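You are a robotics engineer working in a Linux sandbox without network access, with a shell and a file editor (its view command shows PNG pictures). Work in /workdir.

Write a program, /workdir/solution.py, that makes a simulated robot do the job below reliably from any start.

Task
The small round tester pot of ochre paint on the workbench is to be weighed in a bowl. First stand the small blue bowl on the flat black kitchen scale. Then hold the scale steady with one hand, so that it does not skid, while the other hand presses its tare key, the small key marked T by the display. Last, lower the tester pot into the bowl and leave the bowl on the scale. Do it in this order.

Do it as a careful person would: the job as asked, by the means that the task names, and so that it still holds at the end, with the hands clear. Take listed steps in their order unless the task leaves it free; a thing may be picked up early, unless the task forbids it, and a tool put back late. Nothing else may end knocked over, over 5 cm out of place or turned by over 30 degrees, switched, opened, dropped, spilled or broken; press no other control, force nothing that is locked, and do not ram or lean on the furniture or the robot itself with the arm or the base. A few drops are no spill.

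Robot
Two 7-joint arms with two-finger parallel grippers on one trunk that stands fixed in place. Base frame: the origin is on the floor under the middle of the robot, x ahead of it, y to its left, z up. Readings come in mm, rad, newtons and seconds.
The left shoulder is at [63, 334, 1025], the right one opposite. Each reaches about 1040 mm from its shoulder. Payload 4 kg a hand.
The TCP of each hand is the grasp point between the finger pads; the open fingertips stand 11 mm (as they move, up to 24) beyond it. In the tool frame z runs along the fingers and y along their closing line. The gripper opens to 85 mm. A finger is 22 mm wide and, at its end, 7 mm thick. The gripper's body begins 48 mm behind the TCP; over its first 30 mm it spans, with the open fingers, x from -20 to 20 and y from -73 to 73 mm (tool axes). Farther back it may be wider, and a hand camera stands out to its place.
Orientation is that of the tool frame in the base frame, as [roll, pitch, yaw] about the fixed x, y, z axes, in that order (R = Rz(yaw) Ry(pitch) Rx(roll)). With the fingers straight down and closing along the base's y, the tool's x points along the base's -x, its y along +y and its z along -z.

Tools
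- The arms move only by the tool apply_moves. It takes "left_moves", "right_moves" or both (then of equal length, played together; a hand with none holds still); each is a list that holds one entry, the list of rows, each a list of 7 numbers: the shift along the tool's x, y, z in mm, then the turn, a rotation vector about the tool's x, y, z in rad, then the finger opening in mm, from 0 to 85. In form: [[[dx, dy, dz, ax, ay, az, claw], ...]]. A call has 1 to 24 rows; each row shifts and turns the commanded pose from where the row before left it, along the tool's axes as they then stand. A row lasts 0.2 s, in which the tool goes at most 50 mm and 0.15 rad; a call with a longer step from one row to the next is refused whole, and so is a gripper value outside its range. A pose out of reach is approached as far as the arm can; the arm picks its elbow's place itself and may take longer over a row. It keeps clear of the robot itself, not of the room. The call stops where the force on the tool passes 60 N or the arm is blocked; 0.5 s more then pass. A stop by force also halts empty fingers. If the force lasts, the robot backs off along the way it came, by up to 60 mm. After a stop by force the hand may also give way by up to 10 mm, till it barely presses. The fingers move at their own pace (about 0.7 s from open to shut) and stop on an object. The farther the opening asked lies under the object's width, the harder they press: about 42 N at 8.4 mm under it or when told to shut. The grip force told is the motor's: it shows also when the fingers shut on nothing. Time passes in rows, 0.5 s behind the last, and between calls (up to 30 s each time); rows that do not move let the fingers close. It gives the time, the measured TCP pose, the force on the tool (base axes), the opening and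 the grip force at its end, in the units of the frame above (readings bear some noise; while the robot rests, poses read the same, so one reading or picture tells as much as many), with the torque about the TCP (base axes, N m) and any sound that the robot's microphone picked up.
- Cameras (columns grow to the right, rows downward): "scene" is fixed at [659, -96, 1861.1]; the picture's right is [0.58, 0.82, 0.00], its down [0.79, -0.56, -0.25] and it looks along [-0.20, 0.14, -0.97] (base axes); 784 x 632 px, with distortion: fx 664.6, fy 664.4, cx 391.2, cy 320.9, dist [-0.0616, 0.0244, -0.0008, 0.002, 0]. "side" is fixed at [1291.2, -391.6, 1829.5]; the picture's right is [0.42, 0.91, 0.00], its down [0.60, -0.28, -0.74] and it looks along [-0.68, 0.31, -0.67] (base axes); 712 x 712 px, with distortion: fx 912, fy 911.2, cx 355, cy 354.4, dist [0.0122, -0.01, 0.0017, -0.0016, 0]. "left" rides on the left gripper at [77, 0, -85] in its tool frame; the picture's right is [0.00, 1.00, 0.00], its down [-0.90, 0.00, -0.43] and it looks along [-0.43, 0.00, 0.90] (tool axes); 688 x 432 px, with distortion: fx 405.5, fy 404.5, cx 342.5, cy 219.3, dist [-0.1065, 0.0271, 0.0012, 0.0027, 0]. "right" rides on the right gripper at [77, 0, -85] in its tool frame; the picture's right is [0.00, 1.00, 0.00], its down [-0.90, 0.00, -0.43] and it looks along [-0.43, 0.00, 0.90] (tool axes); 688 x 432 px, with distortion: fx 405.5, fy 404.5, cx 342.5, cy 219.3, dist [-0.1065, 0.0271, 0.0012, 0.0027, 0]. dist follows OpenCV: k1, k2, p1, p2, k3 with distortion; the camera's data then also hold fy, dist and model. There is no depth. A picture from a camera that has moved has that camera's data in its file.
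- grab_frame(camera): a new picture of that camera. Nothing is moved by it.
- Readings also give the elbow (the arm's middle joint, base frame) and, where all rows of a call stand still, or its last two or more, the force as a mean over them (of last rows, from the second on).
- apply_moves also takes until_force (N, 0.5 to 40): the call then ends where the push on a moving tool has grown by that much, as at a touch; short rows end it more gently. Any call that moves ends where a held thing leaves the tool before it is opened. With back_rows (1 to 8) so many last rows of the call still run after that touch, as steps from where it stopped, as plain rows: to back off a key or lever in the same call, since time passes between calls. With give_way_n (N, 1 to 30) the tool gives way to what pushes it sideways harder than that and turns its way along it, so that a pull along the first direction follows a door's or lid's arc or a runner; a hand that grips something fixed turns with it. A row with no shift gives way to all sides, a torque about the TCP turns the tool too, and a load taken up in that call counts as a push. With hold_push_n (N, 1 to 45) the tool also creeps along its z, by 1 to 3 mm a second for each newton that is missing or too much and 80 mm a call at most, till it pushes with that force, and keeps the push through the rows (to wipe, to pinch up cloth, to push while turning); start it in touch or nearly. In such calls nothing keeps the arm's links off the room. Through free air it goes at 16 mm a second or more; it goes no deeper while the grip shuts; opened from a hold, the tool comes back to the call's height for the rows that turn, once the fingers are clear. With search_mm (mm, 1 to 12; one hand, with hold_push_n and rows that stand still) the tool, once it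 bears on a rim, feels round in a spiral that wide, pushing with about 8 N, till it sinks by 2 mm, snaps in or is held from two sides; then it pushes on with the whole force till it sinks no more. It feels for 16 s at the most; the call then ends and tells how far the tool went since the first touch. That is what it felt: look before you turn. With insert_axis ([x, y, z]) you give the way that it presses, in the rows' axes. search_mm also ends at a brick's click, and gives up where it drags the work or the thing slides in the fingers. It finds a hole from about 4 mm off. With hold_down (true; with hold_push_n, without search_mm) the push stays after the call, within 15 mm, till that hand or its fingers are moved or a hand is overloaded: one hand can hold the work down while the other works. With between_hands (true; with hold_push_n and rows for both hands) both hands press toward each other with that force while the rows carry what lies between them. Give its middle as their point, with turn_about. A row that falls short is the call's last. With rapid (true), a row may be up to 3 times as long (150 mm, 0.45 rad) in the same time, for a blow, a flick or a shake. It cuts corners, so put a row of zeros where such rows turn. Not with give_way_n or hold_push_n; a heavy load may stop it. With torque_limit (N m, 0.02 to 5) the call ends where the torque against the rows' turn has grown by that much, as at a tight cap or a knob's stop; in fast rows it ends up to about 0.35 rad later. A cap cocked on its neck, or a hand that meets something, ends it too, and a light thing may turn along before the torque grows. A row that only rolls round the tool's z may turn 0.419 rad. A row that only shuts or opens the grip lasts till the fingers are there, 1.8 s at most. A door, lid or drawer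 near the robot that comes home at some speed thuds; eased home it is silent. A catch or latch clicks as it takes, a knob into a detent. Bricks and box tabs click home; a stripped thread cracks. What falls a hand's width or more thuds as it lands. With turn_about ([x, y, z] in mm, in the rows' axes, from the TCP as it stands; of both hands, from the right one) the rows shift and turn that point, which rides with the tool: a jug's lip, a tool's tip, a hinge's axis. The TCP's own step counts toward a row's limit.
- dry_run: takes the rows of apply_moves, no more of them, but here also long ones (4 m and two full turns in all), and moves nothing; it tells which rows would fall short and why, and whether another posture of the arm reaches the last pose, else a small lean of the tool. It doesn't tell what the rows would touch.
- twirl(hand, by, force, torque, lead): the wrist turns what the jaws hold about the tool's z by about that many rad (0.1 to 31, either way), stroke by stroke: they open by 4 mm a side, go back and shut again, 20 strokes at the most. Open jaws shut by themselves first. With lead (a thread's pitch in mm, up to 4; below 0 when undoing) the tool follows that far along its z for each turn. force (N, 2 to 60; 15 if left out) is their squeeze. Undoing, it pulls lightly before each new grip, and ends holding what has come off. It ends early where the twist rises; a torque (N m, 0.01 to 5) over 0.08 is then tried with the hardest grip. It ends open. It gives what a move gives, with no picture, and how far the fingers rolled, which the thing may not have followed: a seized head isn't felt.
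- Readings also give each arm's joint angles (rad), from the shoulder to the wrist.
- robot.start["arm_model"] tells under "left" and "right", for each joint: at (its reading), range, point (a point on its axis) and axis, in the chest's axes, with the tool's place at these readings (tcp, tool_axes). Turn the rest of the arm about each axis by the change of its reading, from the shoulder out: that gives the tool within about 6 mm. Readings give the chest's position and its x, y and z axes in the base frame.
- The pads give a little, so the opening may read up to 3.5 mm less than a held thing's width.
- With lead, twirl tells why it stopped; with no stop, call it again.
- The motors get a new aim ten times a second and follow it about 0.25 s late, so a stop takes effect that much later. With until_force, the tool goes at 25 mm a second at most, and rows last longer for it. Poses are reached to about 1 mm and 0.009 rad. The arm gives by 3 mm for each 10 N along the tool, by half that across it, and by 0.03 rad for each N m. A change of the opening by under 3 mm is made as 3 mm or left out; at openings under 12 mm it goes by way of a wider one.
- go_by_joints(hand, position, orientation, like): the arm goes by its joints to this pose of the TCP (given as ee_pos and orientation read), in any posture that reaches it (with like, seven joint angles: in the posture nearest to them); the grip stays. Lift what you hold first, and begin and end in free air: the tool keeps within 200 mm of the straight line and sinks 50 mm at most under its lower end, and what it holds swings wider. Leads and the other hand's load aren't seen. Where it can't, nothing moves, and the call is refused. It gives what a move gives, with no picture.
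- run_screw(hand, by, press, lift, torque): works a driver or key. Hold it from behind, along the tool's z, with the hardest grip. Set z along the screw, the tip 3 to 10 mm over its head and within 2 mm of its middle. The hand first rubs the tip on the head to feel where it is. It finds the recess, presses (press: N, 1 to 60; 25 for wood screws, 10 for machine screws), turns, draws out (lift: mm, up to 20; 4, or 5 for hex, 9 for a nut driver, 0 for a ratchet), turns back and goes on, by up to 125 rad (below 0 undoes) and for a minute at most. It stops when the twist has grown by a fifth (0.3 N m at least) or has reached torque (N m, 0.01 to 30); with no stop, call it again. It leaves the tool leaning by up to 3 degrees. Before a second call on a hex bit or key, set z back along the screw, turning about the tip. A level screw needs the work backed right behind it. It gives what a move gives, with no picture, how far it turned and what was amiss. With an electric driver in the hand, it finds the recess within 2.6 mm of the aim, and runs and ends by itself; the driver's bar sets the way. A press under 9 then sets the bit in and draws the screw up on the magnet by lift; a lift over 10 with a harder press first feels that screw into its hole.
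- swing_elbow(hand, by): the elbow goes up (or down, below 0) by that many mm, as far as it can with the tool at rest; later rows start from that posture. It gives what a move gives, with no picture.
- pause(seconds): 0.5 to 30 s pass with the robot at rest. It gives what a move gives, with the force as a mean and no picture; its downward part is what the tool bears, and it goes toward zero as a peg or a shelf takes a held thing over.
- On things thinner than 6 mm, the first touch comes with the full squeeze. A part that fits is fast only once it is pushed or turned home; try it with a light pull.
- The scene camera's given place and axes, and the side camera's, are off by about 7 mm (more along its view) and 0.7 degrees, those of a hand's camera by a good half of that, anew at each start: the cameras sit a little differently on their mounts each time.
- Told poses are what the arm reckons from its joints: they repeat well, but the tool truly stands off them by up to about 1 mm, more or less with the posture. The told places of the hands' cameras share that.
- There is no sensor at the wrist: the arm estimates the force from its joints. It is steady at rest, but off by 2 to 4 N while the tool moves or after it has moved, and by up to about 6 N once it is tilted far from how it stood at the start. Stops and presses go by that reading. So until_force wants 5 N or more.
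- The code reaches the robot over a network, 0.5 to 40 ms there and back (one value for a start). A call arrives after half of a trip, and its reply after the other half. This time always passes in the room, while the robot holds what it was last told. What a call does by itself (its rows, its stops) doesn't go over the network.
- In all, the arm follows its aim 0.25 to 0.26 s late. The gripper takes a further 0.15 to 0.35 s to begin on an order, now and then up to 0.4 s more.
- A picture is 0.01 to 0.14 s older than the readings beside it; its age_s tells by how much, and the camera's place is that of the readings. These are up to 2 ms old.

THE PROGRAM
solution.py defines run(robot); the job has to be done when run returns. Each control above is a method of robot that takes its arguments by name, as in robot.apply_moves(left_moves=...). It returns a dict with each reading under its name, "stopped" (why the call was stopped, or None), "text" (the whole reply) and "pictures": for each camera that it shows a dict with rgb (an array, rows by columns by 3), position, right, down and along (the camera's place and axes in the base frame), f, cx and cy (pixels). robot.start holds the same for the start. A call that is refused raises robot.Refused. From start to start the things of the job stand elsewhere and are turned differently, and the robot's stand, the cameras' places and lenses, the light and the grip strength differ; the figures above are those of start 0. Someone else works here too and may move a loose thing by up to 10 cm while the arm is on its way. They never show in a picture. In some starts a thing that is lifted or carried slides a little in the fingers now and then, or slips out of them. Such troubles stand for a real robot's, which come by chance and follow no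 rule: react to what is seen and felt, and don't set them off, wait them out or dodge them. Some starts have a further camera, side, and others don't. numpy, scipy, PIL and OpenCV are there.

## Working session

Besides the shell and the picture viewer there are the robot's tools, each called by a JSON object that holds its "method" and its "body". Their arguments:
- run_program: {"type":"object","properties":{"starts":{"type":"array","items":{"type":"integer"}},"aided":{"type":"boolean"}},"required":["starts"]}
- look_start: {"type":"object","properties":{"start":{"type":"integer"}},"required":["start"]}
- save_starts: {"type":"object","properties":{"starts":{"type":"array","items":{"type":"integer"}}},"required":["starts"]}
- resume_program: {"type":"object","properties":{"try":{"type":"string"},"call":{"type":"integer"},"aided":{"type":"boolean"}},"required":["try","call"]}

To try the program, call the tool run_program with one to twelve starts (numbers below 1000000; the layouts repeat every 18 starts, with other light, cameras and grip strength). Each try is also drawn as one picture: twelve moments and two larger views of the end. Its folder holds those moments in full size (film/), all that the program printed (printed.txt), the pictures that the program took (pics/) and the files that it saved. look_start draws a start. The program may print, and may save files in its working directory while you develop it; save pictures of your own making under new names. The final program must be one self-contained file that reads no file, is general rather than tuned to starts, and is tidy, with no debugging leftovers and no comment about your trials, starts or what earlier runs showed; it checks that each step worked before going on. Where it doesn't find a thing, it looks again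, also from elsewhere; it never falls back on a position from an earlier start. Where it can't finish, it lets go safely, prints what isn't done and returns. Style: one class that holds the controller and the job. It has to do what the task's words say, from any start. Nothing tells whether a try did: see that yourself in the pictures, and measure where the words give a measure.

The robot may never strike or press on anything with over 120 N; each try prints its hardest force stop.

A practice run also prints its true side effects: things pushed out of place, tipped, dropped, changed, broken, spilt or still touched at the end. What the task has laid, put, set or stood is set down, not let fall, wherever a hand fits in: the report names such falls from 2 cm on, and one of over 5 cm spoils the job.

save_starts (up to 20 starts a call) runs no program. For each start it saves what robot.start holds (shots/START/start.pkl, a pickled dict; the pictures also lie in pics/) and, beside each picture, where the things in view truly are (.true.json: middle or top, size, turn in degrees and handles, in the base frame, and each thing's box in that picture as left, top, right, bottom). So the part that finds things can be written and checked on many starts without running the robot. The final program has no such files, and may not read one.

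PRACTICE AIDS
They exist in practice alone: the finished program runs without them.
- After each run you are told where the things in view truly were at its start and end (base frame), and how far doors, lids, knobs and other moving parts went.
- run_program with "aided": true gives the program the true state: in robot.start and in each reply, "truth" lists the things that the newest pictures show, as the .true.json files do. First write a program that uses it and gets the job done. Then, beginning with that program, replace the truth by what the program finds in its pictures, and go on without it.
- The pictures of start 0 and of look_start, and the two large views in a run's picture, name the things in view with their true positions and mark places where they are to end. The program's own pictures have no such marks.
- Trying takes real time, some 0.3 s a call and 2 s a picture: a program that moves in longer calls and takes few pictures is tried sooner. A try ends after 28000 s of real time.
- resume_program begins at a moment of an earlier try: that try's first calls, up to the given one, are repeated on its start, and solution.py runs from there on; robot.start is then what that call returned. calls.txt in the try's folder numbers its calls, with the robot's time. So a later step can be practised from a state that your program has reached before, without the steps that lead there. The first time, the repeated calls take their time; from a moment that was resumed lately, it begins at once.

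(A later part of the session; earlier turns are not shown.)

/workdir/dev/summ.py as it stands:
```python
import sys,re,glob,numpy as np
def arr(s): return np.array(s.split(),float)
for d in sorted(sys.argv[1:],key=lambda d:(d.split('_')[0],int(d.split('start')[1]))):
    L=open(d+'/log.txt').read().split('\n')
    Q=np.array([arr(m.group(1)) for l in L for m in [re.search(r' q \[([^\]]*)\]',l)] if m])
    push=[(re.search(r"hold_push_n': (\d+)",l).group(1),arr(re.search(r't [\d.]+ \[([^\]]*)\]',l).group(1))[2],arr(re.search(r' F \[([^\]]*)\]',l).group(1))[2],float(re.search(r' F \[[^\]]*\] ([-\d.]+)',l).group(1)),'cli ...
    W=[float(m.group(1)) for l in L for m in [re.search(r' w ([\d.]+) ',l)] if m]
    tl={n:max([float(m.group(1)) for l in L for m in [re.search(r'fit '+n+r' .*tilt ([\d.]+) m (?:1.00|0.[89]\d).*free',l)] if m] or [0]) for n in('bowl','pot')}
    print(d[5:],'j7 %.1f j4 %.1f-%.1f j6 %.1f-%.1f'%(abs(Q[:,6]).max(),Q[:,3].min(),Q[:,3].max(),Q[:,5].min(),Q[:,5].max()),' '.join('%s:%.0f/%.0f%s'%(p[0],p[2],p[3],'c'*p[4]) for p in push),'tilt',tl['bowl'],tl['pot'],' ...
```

{"method": "run_program", "body": {"starts": [5,10,9,12,14,2], "aided": true}}

```text
start 5: the program ran to its end; ended at 285 s after 193 calls; force stops 0; side effects: none; picture: runs/015_start5/film.png
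truly, at the start (base frame, mm): small bowl middle [517.0, -338.0, 902.0], turned -114.0 degrees; kitchen scale pan top [544.0, 17.0, 898.0], turned 92.0 degrees; kitchen scale middle [562.0, 18.0, 889.0], turned 92.0 degrees; kitchen scale tare button middle [646.0, 76.0, 899.0], slid to -0.0 (shut 0.0, open 2.0); tester pot middle [620.0, 280.0, 907.0], turned 90.0 degrees; tin lid middle [620.0, 280.0, 937.0], turned 90.0 degrees
truly, at the end (base frame, mm): small bowl middle [547.0, 17.0, 920.0], turned -107.0 degrees; kitchen scale pan top [544.0, 17.0, 898.0], turned 92.0 degrees; kitchen scale middle [562.0, 18.0, 889.0], turned 92.0 degrees; kitchen scale tare button middle [646.0, 76.0, 899.0], slid to -0.0 (shut 0.0, open 2.0); tester pot middle [548.0, 17.0, 930.0], turned 90.0 degrees
truly, parts that move: kitchen scale tare button slides from 0 (shut) to 2 (open) mm: -0 at the start, -0 to 2 on the way, -0 at the end; heat gun switch slides from 0 (shut) to 14 (open) mm: 0 at the start, 0 to 0 on the way, 0 at the end
Trouble: the bowl isn't where it was
Trouble: the pot slipped out of the fingers
Trouble: the pot has shifted too far in the fingers
Done.

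start 10: the program ran to its end; ended at 503 s after 296 calls; force stops 0; side effects: tester was dropped, not set down; picture: runs/015_start10/film.png
truly, at the start (base frame, mm): small bowl middle [603.0, -280.0, 902.0], turned -8.0 degrees; kitchen scale pan top [604.0, 33.0, 898.0], turned 34.0 degrees; kitchen scale middle [614.0, 18.0, 889.0], turned 34.0 degrees; kitchen scale tare button middle [708.0, -23.0, 899.0], slid to -0.0 (shut 0.0, open 2.0); tester pot middle [670.0, 280.0, 907.0], turned 90.0 degrees; tin lid middle [670.0, 280.0, 937.0], turned 90.0 degrees
truly, at the end (base frame, mm): small bowl middle [604.0, 33.0, 920.0], turned -7.0 degrees; kitchen scale pan top [604.0, 33.0, 898.0], turned 34.0 degrees; kitchen scale middle [614.0, 18.0, 889.0], turned 34.0 degrees; kitchen scale tare button middle [708.0, -23.0, 899.0], slid to -0.0 (shut 0.0, open 2.0); tester pot middle [698.0, 158.0, 907.0], turned 122.0 degrees
truly, parts that move: kitchen scale tare button slides from 0 (shut) to 2 (open) mm: -0 at the start, -0 to 2 on the way, -0 at the end; batten frame left screw turns from 0 (shut) to 1440 (open) degrees: -0 at the start, -0 to -0 on the way, -0 at the end; batten frame left screw shank slides from 0 (shut) to 12 (open) mm: 0 at the start, 0 to 0 on the way, 0 at the end; batten frame right screw turns from 0 (shut) to 1440 (open) degrees: -0 at the start, -0 to -0 on the way, -0 at the end; batten frame right screw shank slides from 0 (shut) to 12 (open) mm: 0 at the start, 0 to 0 on the way, 0 at the end
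Trouble: the bowl isn't where it was
Trouble: the pot slipped out of the fingers
Trouble: can't find the pot, standing or lying
Trouble: the left hand doesn't reach [709. 178. 989.]
Trouble: can't find the pot, standing or lying
Not done: lowering the pot into the bowl

start 9: the program ran to its end; ended at 153 s after 111 calls; force stops 0; side effects: none; picture: runs/015_start9/film.png
truly, at the start (base frame, mm): small bowl middle [676.0, -371.0, 902.0], turned -127.0 degrees; kitchen scale pan top [589.0, -1.0, 898.0], turned -106.0 degrees; kitchen scale middle [572.0, 4.0, 889.0], turned -106.0 degrees; kitchen scale tare button middle [474.0, -26.0, 899.0], slid to -0.0 (shut 0.0, open 2.0); tester pot middle [670.0, 230.0, 907.0], turned 90.0 degrees; tin lid middle [670.0, 230.0, 937.0], turned 90.0 degrees
truly, at the end (base frame, mm): small bowl middle [591.0, -1.0, 920.0], turned -127.0 degrees; kitchen scale pan top [589.0, -1.0, 898.0], turned -106.0 degrees; kitchen scale middle [572.0, 4.0, 889.0], turned -106.0 degrees; kitchen scale tare button middle [474.0, -26.0, 899.0], slid to -0.0 (shut 0.0, open 2.0); tester pot middle [591.0, -1.0, 930.0], turned 60.0 degrees
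truly, parts that move: kitchen scale tare button slides from 0 (shut) to 2 (open) mm: -0 at the start, -0 to 2 on the way, -0 at the end; batten frame left screw turns from 0 (shut) to 1440 (open) degrees: -0 at the start, -0 to -0 on the way, -0 at the end; heat gun switch slides from 0 (shut) to 14 (open) mm: 0 at the start, 0 to 0 on the way, 0 at the end
Trouble: the pot slipped out of the fingers
Done.

start 12: the program ran to its end; ended at 151 s after 107 calls; force stops 0; side effects: none; picture: runs/015_start12/film.png
truly, at the start (base frame, mm): small bowl middle [610.0, -253.0, 902.0], turned -111.0 degrees; kitchen scale pan top [551.0, 36.0, 898.0], turned -120.0 degrees; kitchen scale middle [535.0, 45.0, 889.0], turned -120.0 degrees; kitchen scale tare button middle [433.0, 41.0, 899.0], slid to -0.0 (shut 0.0, open 2.0); tester pot middle [620.0, 280.0, 907.0], turned 90.0 degrees; tin lid middle [620.0, 280.0, 937.0], turned 90.0 degrees
truly, at the end (base frame, mm): small bowl middle [553.0, 35.0, 920.0], turned -112.0 degrees; kitchen scale pan top [550.0, 36.0, 898.0], turned -120.0 degrees; kitchen scale middle [535.0, 45.0, 889.0], turned -120.0 degrees; kitchen scale tare button middle [433.0, 41.0, 899.0], slid to -0.0 (shut 0.0, open 2.0); tester pot middle [552.0, 35.0, 930.0], turned 87.0 degrees
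truly, parts that move: kitchen scale tare button slides from 0 (shut) to 2 (open) mm: -0 at the start, -0 to 2 on the way, -0 at the end
Trouble: the pot slipped out of the fingers
Done.

start 14: the program ran to its end; ended at 283 s after 184 calls; force stops 0; side effects: none; picture: runs/015_start14/film.png
truly, at the start (base frame, mm): small bowl middle [519.0, -290.0, 902.0], turned 165.0 degrees; kitchen scale pan top [515.0, -17.0, 898.0], turned 93.0 degrees; kitchen scale middle [533.0, -16.0, 889.0], turned 93.0 degrees; kitchen scale tare button middle [616.0, 43.0, 899.0], slid to -0.0 (shut 0.0, open 2.0); tester pot middle [620.0, 180.0, 907.0], turned 90.0 degrees; tin lid middle [620.0, 180.0, 937.0], turned 90.0 degrees
truly, at the end (base frame, mm): small bowl middle [515.0, -17.0, 920.0], turned 165.0 degrees; kitchen scale pan top [515.0, -17.0, 898.0], turned 93.0 degrees; kitchen scale middle [533.0, -16.0, 889.0], turned 93.0 degrees; kitchen scale tare button middle [616.0, 43.0, 899.0], slid to -0.0 (shut 0.0, open 2.0); tester pot middle [515.0, -17.0, 930.0], turned -121.0 degrees
truly, parts that move: kitchen scale tare button slides from 0 (shut) to 2 (open) mm: -0 at the start, -0 to 2 on the way, -0 at the end; batten frame left screw turns from 0 (shut) to 1440 (open) degrees: -0 at the start, -0 to -0 on the way, -0 at the end; batten frame right screw turns from 0 (shut) to 1440 (open) degrees: -0 at the start, -0 to -0 on the way, -0 at the end; batten frame left screw shank slides from 0 (shut) to 12 (open) mm: 0 at the start, 0 to 0 on the way, 0 at the end
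Trouble: the pot slipped out of the fingers
Done.

start 2: the program ran to its end; ended at 149 s after 108 calls; force stops 0; side effects: none; picture: runs/015_start2/film.png
truly, at the start (base frame, mm): small bowl middle [622.0, -519.0, 902.0], turned -3.0 degrees; kitchen scale pan top [568.0, -100.0, 898.0], turned 75.0 degrees; kitchen scale middle [585.0, -105.0, 889.0], turned 75.0 degrees; kitchen scale tare button middle [682.0, -74.0, 899.0], slid to -0.0 (shut 0.0, open 2.0); tester pot middle [620.0, 180.0, 907.0], turned 90.0 degrees; tin lid middle [620.0, 180.0, 937.0], turned 90.0 degrees
truly, at the end (base frame, mm): small bowl middle [569.0, -101.0, 920.0], turned -6.0 degrees; kitchen scale pan top [568.0, -100.0, 898.0], turned 75.0 degrees; kitchen scale middle [585.0, -105.0, 889.0], turned 75.0 degrees; kitchen scale tare button middle [682.0, -74.0, 899.0], slid to -0.0 (shut 0.0, open 2.0); tester pot middle [569.0, -102.0, 930.0], turned 65.0 degrees; tin lid middle [569.0, -102.0, 960.0], turned 65.0 degrees
truly, parts that move: kitchen scale tare button slides from 0 (shut) to 2 (open) mm: -0 at the start, -0 to 1.8 on the way, -0 at the end; batten frame left screw turns from 0 (shut) to 1440 (open) degrees: -0 at the start, -0 to -0 on the way, -0 at the end; batten frame left screw shank slides from 0 (shut) to 12 (open) mm: 0 at the start, 0 to 0 on the way, 0 at the end; heat gun switch slides from 0 (shut) to 14 (open) mm: 0 at the start, 0 to 0 on the way, 0 at the end; paint sprayer trigger slides from 0 (shut) to 8 (open) mm: -0 at the start, -0 to -0 on the way, -0 at the end
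Trouble: the pot slipped out of the fingers
Done.
```

```bash
cd /workdir; grep -c "== stand_pot_up" runs/015_*/log.txt; grep -B9 -A7 -m1 "shifted too far" runs/015_start5/log.txt | sed "s/('scale', array([^)]*), 0), //; s/('bowl', array([^)]*), 0), //" | cut -c1-165;  grep -B5 -m1 "doesn't reach" runs/015_start10/log.txt | sed "s/('scale', array([^)]*), 0), //; s/('bowl', array([^)]*), 0), //" | cut -c1-165; python3 dev/summ.py runs/015_* | cut -c1-60
```

```text
runs/015_start10/log.txt:3
runs/015_start12/log.txt:0
runs/015_start14/log.txt:1
runs/015_start2/log.txt:0
runs/015_start5/log.txt:0
runs/015_start9/log.txt:0
     fit pot [714.7 208.6 937.3] tilt 0.0 m 1.00 s 1.00  ('err', array([-0.3, -0.4,  0.8]))
147 apply left  t 240.4 [714.8 209.5 918.1] w 53.8 F [-1.   0.1  0.5] 0.8 q [-0.2  0.7 -0.5  1.4  0.4  0.7 -0.1] 
== bring
148 apply left  t 241.8 [714.4 208.9 959.1] w 53.0 F [ 0.   0.2 -3.5] 1.0 q [-0.2  0.7 -0.6  1.3  0.4  0.8 -0.1] 
149 PIC left [('pot', array([713., 209., 949.]), 0)]
     fit pot [713.2 209.3 979. ] tilt 0.0 m 1.00 s 0.90  ('err', array([0.2, 0.3, 0.5]))
150 apply left  t 243.0 [664.7 149.4 958.5] w 52.3 F [-1.3  0.9 -0.1] 0.7 q [-0.   0.6 -0.5  1.5  0.4  0.7 -0.2] 
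151 PIC left [('pot', array([668., 148., 908.]), 0)]
     fit pot [667.9 147.8 938. ] tilt 0.4 m 1.00 s 1.00  ('err', array([-0.2,  0. ,  0.5]))
!! bring the pot has shifted too far in the fingers
!! lower_pot the pot has shifted too far in the fingers
== let_go
== put_down
152 apply left {'until_force': 7} t 244.4 [664.8 148.6 959.2] w 50.7 F [-1.2  1.2 -1.8] 0.5 q [-0.   0.6 -0.5  1.5  0.4  0.7 -0.2] ["stopped in row 4 (left hand): th
153 apply left  t 245.5 [664.8 148.6 959.2] w 68.2 F [-1.   1.5 -2.1] 0.6 q [-0.   0.6 -0.5  1.5  0.4  0.7 -0.2] 
154 apply left  t 247.1 [ 642.7  158.  1009. ] w 68.2 F [-1.3  0.1 -1.7] 0.8 q [-0.1  0.5 -0.5  1.5  0.4  0.8 -0.2] 
155 go_by left  t 249.4 [ 372.6  447.4 1100.5] w 68.2 F [ 1.   0.9 -0.4] 0.2 q [-0.6 -0.1 -0.2  1.8 -0.   1.2  0.1] 
     fit pot [719.3 184.8 925.4] tilt 90.0 m 0.28 s 1.00 free ('err', array([49.7, 18.6, 18.4]))
     fit pot [720.4 184.2 914.8] tilt 89.2 m 0.93 s 1.00 free ('err', array([-2.9, 11.1,  8.3]))
221 apply left  t 369.4 [ 695.3  248.2 1012.3] w 68.2 F [ 1.3 -0.7 -0.9] -0.2 q [ 0.1  1.1  0.5  0.1 -0.7  2.  -1. ] 
222 apply left  t 370.3 [ 696.   243.9 1010.6] w 68.2 F [-0.4  0.1 -1.6] -0.3 q [ 0.1  1.1  0.5  0.1 -0.7  2.1 -1. ] 
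223 apply left  t 371.0 [ 695.9  242.2 1009.9] w 67.9 F [-1.1 -1.5 -1.1] -0.2 q [ 0.1  1.1  0.5  0.1 -0.7  2.1 -1. ] 
!! stand_pot_up the left hand doesn't reach [709. 178. 989.]
015_start2 j7 1.7 j4 0.8-1.8 j6 0.5-1.6 10:10/-0 12:12/10c t
015_start5 j7 2.2 j4 0.7-2.1 j6 0.5-1.6 10:10/-0 12:12/9c 10
015_start9 j7 1.8 j4 1.1-1.8 j6 0.5-1.3 10:10/0 12:11/10c ti
015_start10 j7 3.0 j4 0.1-1.9 j6 0.5-2.1 10:10/1 12:12/9c ti
015_start12 j7 1.4 j4 1.3-1.8 j6 0.5-1.2 10:10/0 12:12/10c t
015_start14 j7 3.0 j4 0.6-2.5 j6 -0.9-1.7 10:10/0 12:12/10c 
```

View /workdir/runs/015_start14/film.png

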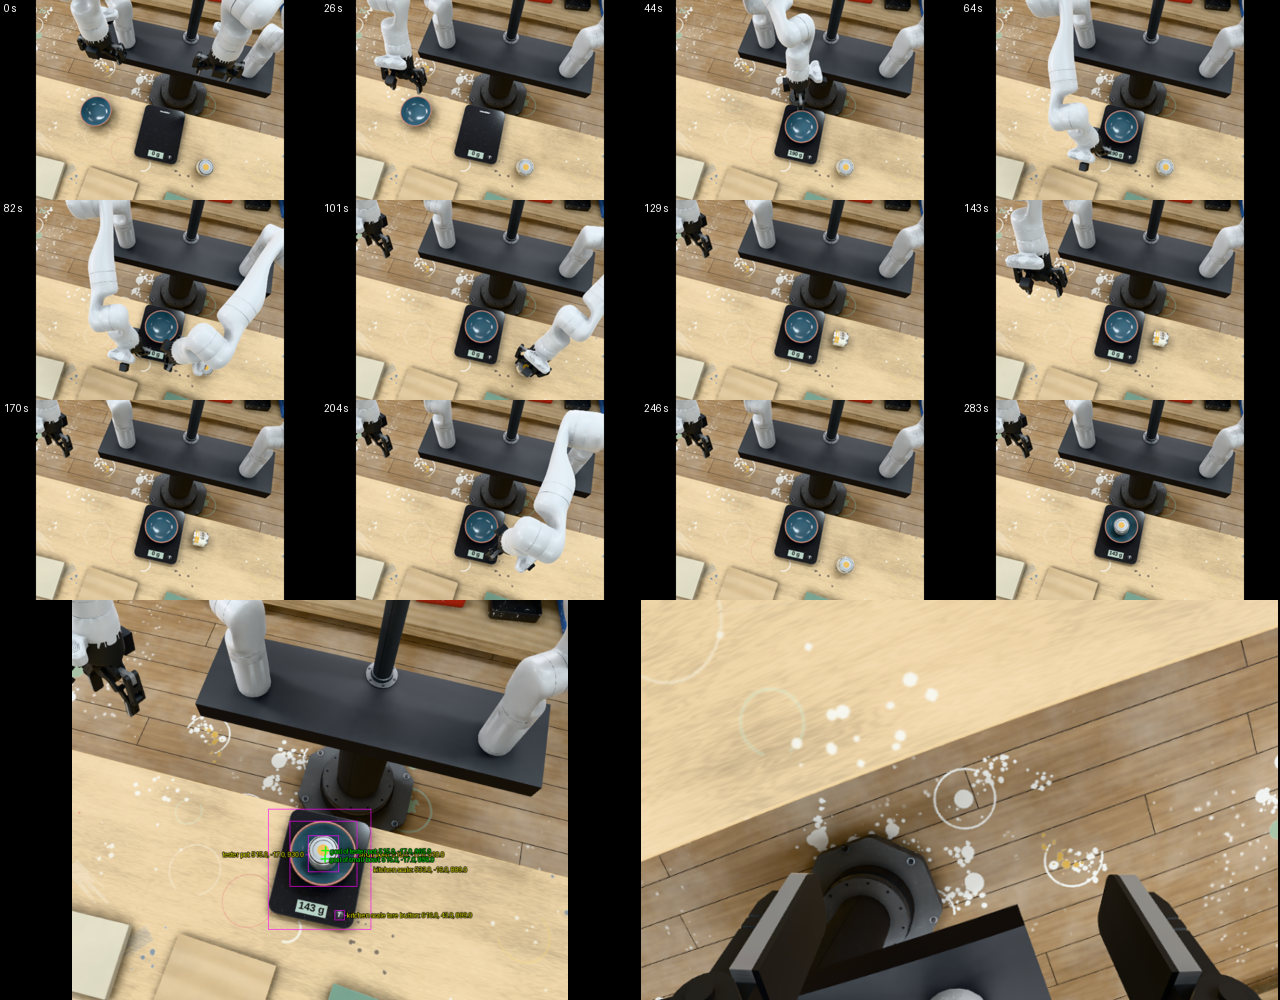

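```bash
cd /workdir; wc -l src/*.py; cat dev/build.sh; cat src/head.py
```

```text
  947 src/clean.py
   48 src/debug.py
  261 src/head.py
   27 src/inject.py
  686 src/tail.py
 1969 total
cd /workdir; cat src/head.py src/tail.py > solution.py; cp solution.py src/clean.py; [ "$1" = debug ] && cat src/debug.py >> solution.py; python3 -c "import solution" ; rm -f log.txt
"""Stands the bowl on the kitchen scale, tares the scale and lowers the tester pot into the bowl.

Lengths are in mm and angles in rad. A pose is a 4 x 4 matrix in the base frame. The pose of a
thing lies in the middle of its top, with z up; the scale's y runs from its display to its back.
"""
from itertools import product

import cv2
import numpy as np
from numpy.linalg import inv, norm
from scipy.spatial.transform import Rotation

UP = np.array([0.0, 0.0, 1.0])
LIGHT, WARM = 0, 1                      # picture channels: brightness, red less blue

# The robot
SIDE = {"left": 1, "right": -1}
OTHER = {"left": "right", "right": "left"}
SHOULDER = {hand: np.array([63.0, 334.0 * side, 1025.0]) for hand, side in SIDE.items()}
WRIST = (0, 0, -309)                    # in the tool frame
WRIST_REACH = 715
HAND_CAMERA = (77, 0, -85)
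CAMERA_LEAN = 0.44                      # at this lean of the tool its camera looks straight down
OPEN = 85

# The things
ROUGH_BENCH_HEIGHT = 890                # only starts the search; the height is then measured
HEIGHT = {"scale": 18, "bowl": 44, "pot": 57}
RADIUS = {"bowl": 64, "pot": 28}
TILT = {"bowl": (0.2, 0.2), "pot": (0, 0)}      # left to the fit; the lid's dot doesn't show a tilt
BOWL_FLOOR = 5                          # thickness of the bowl's bottom
SCALE_SIZE = (168, 218)
DISPLAY, DISPLAY_SIZE = (0, -86, 0), (60.4, 24.3)
PAN = (0, 18, 0)
KEY = (55, -86, 3)
HOLD = (-62, -89, 0)                    # the corner beyond the display; a hand here isn't weighed
SCALE_PLATE = 5.3                       # thickness of the scale's top plate

# Openings to come in with, to grip and to let go; the width that a good grip reads; how far off
# the hand takes its last look; how far the thing may slide in the fingers
GRIP = {
    "bowl": {"open": 40, "shut": 0, "loose": 30, "width": (3, 12), "standoff": 45, "slide": 12},
    "pot": {"open": OPEN, "shut": 45, "loose": 68, "width": (51, 60), "standoff": 62, "slide": 18},
}
ATTEMPTS = 10


def frame(position=(0, 0, 0), turn=(0, 0, 0)):
    """Pose from a position and a rotation vector."""
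    pose = np.eye(4)
    pose[:3, :3] = Rotation.from_rotvec(turn).as_matrix()
    pose[:3, 3] = position
    return pose


def place(pose, points):
    """Points given in a pose's own frame, in the frame around it."""
    return np.asarray(points, float) @ pose[:3, :3].T + pose[:3, 3]


def offset(a, b):
    """Distance and angle between two poses."""
    return norm(a[:3, 3] - b[:3, 3]), Rotation.from_matrix(a[:3, :3].T @ b[:3, :3]).magnitude()


def heading(azimuth):
    return np.array([np.cos(azimuth), np.sin(azimuth), 0.0])


def bearing(start, end):
    return np.arctan2(end[1] - start[1], end[0] - start[0])


def pointing_down(position, facing, lean, toward):
    """Tool pose: fingers down, camera to the azimuth `facing`, wrist leaned to `toward`."""
    return (frame(position, lean * np.cross(UP, heading(toward)))
            @ frame(turn=facing * UP) @ frame(turn=(np.pi, 0, 0)))


def finger_length(opening):
    """How far the fingertips stand beyond the TCP."""
    return 23.5 - 12.5 * (opening / OPEN) ** 2


def line(start, end, count):
    """Edge points as rows of position and direction; the higher value lies to their left."""
    start, end = np.array(start, float), np.array(end, float)
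    along = (np.arange(count)[:, None] + 0.5) / count
    return np.c_[start + along * (end - start), np.tile((end - start) / norm(end - start), (count, 1))]


def circle(radius, sense=1, count=60):
    """Edge points of a circle that has the higher value inside (sense 1) or outside (-1)."""
    angle = np.linspace(0, 2 * np.pi, count, endpoint=False)
    cos, sin, zero = np.cos(angle), np.sin(angle), 0 * angle
    return np.c_[radius * cos, radius * sin, zero, -sense * sin, sense * cos, zero]


def rectangle(middle, size, corner, sense, spacing):
    """Edge points of a rectangle's sides without its corners; sense as for a circle."""
    sides = []
    for k in range(4):
        out, along = heading(k * np.pi / 2), heading((k + 1) * np.pi / 2) * sense
        mid, half = np.add(middle, out * size[k % 2] / 2), size[1 - k % 2] / 2 - corner
        sides.append(line(mid - half * along, mid + half * along, round(2 * half / spacing)))
    return np.vstack(sides)


def finger_edges():
    """The edges of the open fingers that the hand's own camera sees, in the tool frame."""
    gap = 42.6
    edges = [((-9.5, gap, 11), (9.5, gap, 11), 13), ((-11, gap, -23), (-11, gap, 8), 21),
             ((11, gap + 1, 8.2), (11, gap + 6, 8.2), 10),
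             ((11, gap + 1.5, 8), (11, gap + 1.5, -24), 21),
             ((11, gap + 2.5, -26.5), (11, gap + 7, -26.5), 9)]
    one = np.vstack([line(*edge) for edge in edges])
    return np.vstack([one, one * [1, -1, 1, -1, 1, -1]])


# What each thing is known by: edge points, picture channel, least contrast, tolerance in mm
LOOKS = {
    "scale": (np.vstack([rectangle((0, 0, 0), SCALE_SIZE, 20, -1, 6),
                         rectangle(DISPLAY, DISPLAY_SIZE, 2, 1, 4)]), LIGHT, 0.05, 1.3),
    "bowl": (circle(58.9, -1), WARM, 0.12, 1.3),        # blue inside a salmon rim
    "pot": (circle(11.0), WARM, 0.10, 0.4),             # ochre dot on a grey lid
    "fingers": (finger_edges(), LIGHT, 0.04, 0.4),
}
LEAST_MATCH = {"scale": 0.75, "bowl": 0.75, "pot": 0.9}


def project(view, points):
    """Pixel coordinates of points in the base frame."""
    local = place(inv(view["pose"]), points)
    x, y = (np.clip(local[..., k] / np.maximum(local[..., 2], 1), -1.5, 1.5) for k in (0, 1))
    k1, k2, p1, p2, k3 = view["dist"]
    r2 = x * x + y * y
    gain = 1 + r2 * (k1 + r2 * (k2 + r2 * k3))
    bent = np.stack([x * gain + 2 * p1 * x * y + p2 * (r2 + 2 * x * x),
                     y * gain + 2 * p2 * x * y + p1 * (r2 + 2 * y * y)], -1)
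    return bent * view["focal"] + view["centre"]


def sample(image, pixels):
    return cv2.remap(image, pixels.astype(np.float32), None, cv2.INTER_LINEAR,
                     borderMode=cv2.BORDER_REPLICATE)


def in_sight(view, name, points):
    """Which points lie in the picture and behind neither the fingers nor another thing."""
    pixels = project(view, points)
    clear = ((pixels > 3) & (pixels < np.array(view["channels"][0].shape[::-1]) - 4)).all(-1)

    def crossing(pose, axis, level):
        eye, local = place(inv(pose), view["pose"][:3, 3]), place(inv(pose), points)
        share = (eye[axis] - level) / np.maximum(eye[axis] - local[..., axis], 1e-6)
        return eye + np.minimum(share, 1)[..., None] * (local - eye), share < 1

    if "tool" in view and name != "fingers":
        (front, behind), (back, _) = crossing(view["tool"], 0, 11), crossing(view["tool"], 0, -11)
        gap, from_tip = view["opening"] / 2, finger_length(view["opening"]) - front[..., 2]
        thickness = np.interp(from_tip, (0, 30, 38, 60), (13, 15, 36, 70))
        clear &= ~(behind & (from_tip > -3) & (abs(back[..., 1]) > gap - 4)
                   & (abs(front[..., 1]) < gap + thickness))
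    for cover, pose in view["covers"].items():
        if cover != name and name != "fingers":
            for depth in (0, HEIGHT[cover] / 2, HEIGHT[cover] - 8)[:2 + (cover == "pot")]:
                through, behind = crossing(pose, 2, -depth)
                clear &= ~(behind & (norm(through[..., :2], axis=-1) < RADIUS[cover] + 2))
    return clear


def across(view, pose, edges):
    """Pixels of edge points, and unit vectors in the picture along and across the edge."""
    pixels = project(view, place(pose, edges[:, :3]))
    along = project(view, place(pose, edges[:, :3] + 0.5 * edges[:, 3:])) - pixels
    along /= np.maximum(norm(along, axis=1, keepdims=True), 1e-9)
    return pixels, along, along[:, ::-1] * [1, -1]


def fit(view, name, guess, slack, reach=8):
    """Draws a thing's edges onto the picture's, from a guess that is off by about `slack`.

    Returns the pose, the share of the edges in sight that match, and the share in sight.
    """
    edges, channel, contrast, tolerance = LOOKS[name]
    slack, x = np.array(slack, float), np.zeros(6)
    if name == "scale":                 # a side that faces the camera ends at its lower edge
        outward = np.cross(UP, edges[:, 3:])
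        to_eye = place(inv(guess), view["pose"][:3, 3]) - edges[:, :3]
        facing = ((outward * (edges[:, :3] - DISPLAY)).sum(1) > 0) & ((outward * to_eye).sum(1) > 0)
        edges = edges - np.outer(facing, (0, 0, SCALE_PLATE, 0, 0, 0))

    def posed(x):
        return guess @ frame(x[:3] * slack[:3], x[3:] * slack[3:])

    def misfit(x):
        return ((project(view, place(posed(x), edges[:, :3])) - found) * normal).sum(1)

    zoom = view["focal"][0] / norm(place(guess, edges[:, :3]).mean(0) - view["pose"][:3, 3])
    for span in np.maximum(2, zoom * reach * np.array([1, 0.6, 0.3, 0.15])):
        pixels, along, normal = across(view, posed(x), edges)
        steps = np.arange(-span - 1, span + 1.01, 0.5)
        rungs = pixels[:, None] + normal[:, None] * steps[:, None]
        profile = np.mean([sample(view["channels"][channel], rungs + k * along[:, None])
                           for k in (-1, 0, 1)], 0)
        rise = profile[:, 4:] - profile[:, :-4]
        peak = np.clip(rise.argmax(1), 1, rise.shape[1] - 2)
        before, top, after = (rise[np.arange(len(edges)), peak + k] for k in (-1, 0, 1))
        vertex = np.clip((before - after) / np.minimum(2 * (before - 2 * top + after), -1e-9), -1, 1)
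        found = pixels + normal * (steps[peak + 2] + vertex / 2)[:, None]
        seen = in_sight(view, name, place(posed(x), edges[:, :3]))
        usable = seen & (top > contrast)
        for k in range(1, 6):
            miss = misfit(x)
            slope = np.stack([(misfit(x + 1e-3 * unit) - miss) / 1e-3 for unit in np.eye(6)], 1)
            weight = usable / (1 + (miss / max(0.6, span / 2 / k)) ** 2) ** 2
            x = x - np.linalg.solve(slope.T @ (slope * weight[:, None]) + np.eye(6),
                                    slope.T @ (weight * miss) + x)
    matched = usable & (abs(misfit(x)) < max(1.2, zoom * tolerance))
    if name == "scale":                 # glare on the black top hides an edge
        light, warm = (sample(image, (pixels - 3 * normal)[None])[0] for image in view["channels"])
        seen &= matched | (light < 0.3) | (warm > 0.15 * light)
    return posed(x), matched.sum() / max(seen.sum(), 1), seen.mean()


def candidates(view, name, middle, half_size, count=4, cell=2.5):
    """The likeliest upright poses of a thing whose top lies level with `middle`, best first."""
    edges, channel, contrast, _ = LOOKS[name]
    margin = int(norm(edges[:, :2], axis=1).max() / cell) + 2
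    xs, ys = (np.arange(-half - margin * cell, half + margin * cell, cell) for half in half_size)
    plane = np.dstack([*np.meshgrid(xs, ys), np.zeros((len(ys), len(xs)))]) + middle
    plan = cv2.GaussianBlur(sample(view["channels"][channel], project(view, plane)), (0, 0), 1)
    slopes = np.array(np.gradient(plan))[::-1]
    slopes *= in_sight(view, name, plane) / (norm(slopes, axis=0) + contrast / 2)
    yaws = np.radians(np.arange(0, 360, 4)) if name == "scale" else [0.0]
    best, best_yaw = np.full(plan.shape, -np.inf), np.zeros(plan.shape)
    for yaw in yaws:
        turn = frame(turn=yaw * UP)
        column, row = (np.round(place(turn, edges[:, :3])[:, :2] / cell).astype(int) + margin).T
        score = 0
        for slope, uphill in zip(slopes, place(turn, np.cross(UP, edges[:, 3:])).T):
            kernel = np.zeros((2 * margin + 1,) * 2, np.float32)
            np.add.at(kernel, (row, column), uphill)
            score = score + cv2.filter2D(slope, -1, kernel, borderType=cv2.BORDER_CONSTANT)
        best_yaw[score > best] = yaw
        best = np.maximum(best, score)
    best[(abs(plane - middle)[..., :2] > half_size).any(-1)] = -np.inf
    for _ in range(count):
        peak = np.unravel_index(best.argmax(), best.shape)
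        yield frame(plane[peak], best_yaw[peak] * UP)
        best[norm(plane - plane[peak], axis=-1) < 20] = -np.inf


def make_view(picture):
    rgb = cv2.GaussianBlur(picture["rgb"].astype(np.float32) / 255, (0, 0), 0.7)
    axes = Rotation.from_matrix(np.transpose([picture[k] for k in ("right", "down", "along")]))
    return {"pose": frame(picture["position"], axes.as_rotvec()),
            "focal": np.array([picture["f"], picture.get("fy", picture["f"])]),
            "centre": np.array([picture["cx"], picture["cy"]]),
            "dist": picture.get("dist", [0] * 5),
            "channels": (rgb.mean(2), rgb[..., 0] - rgb[..., 2]), "covers": {}}
```

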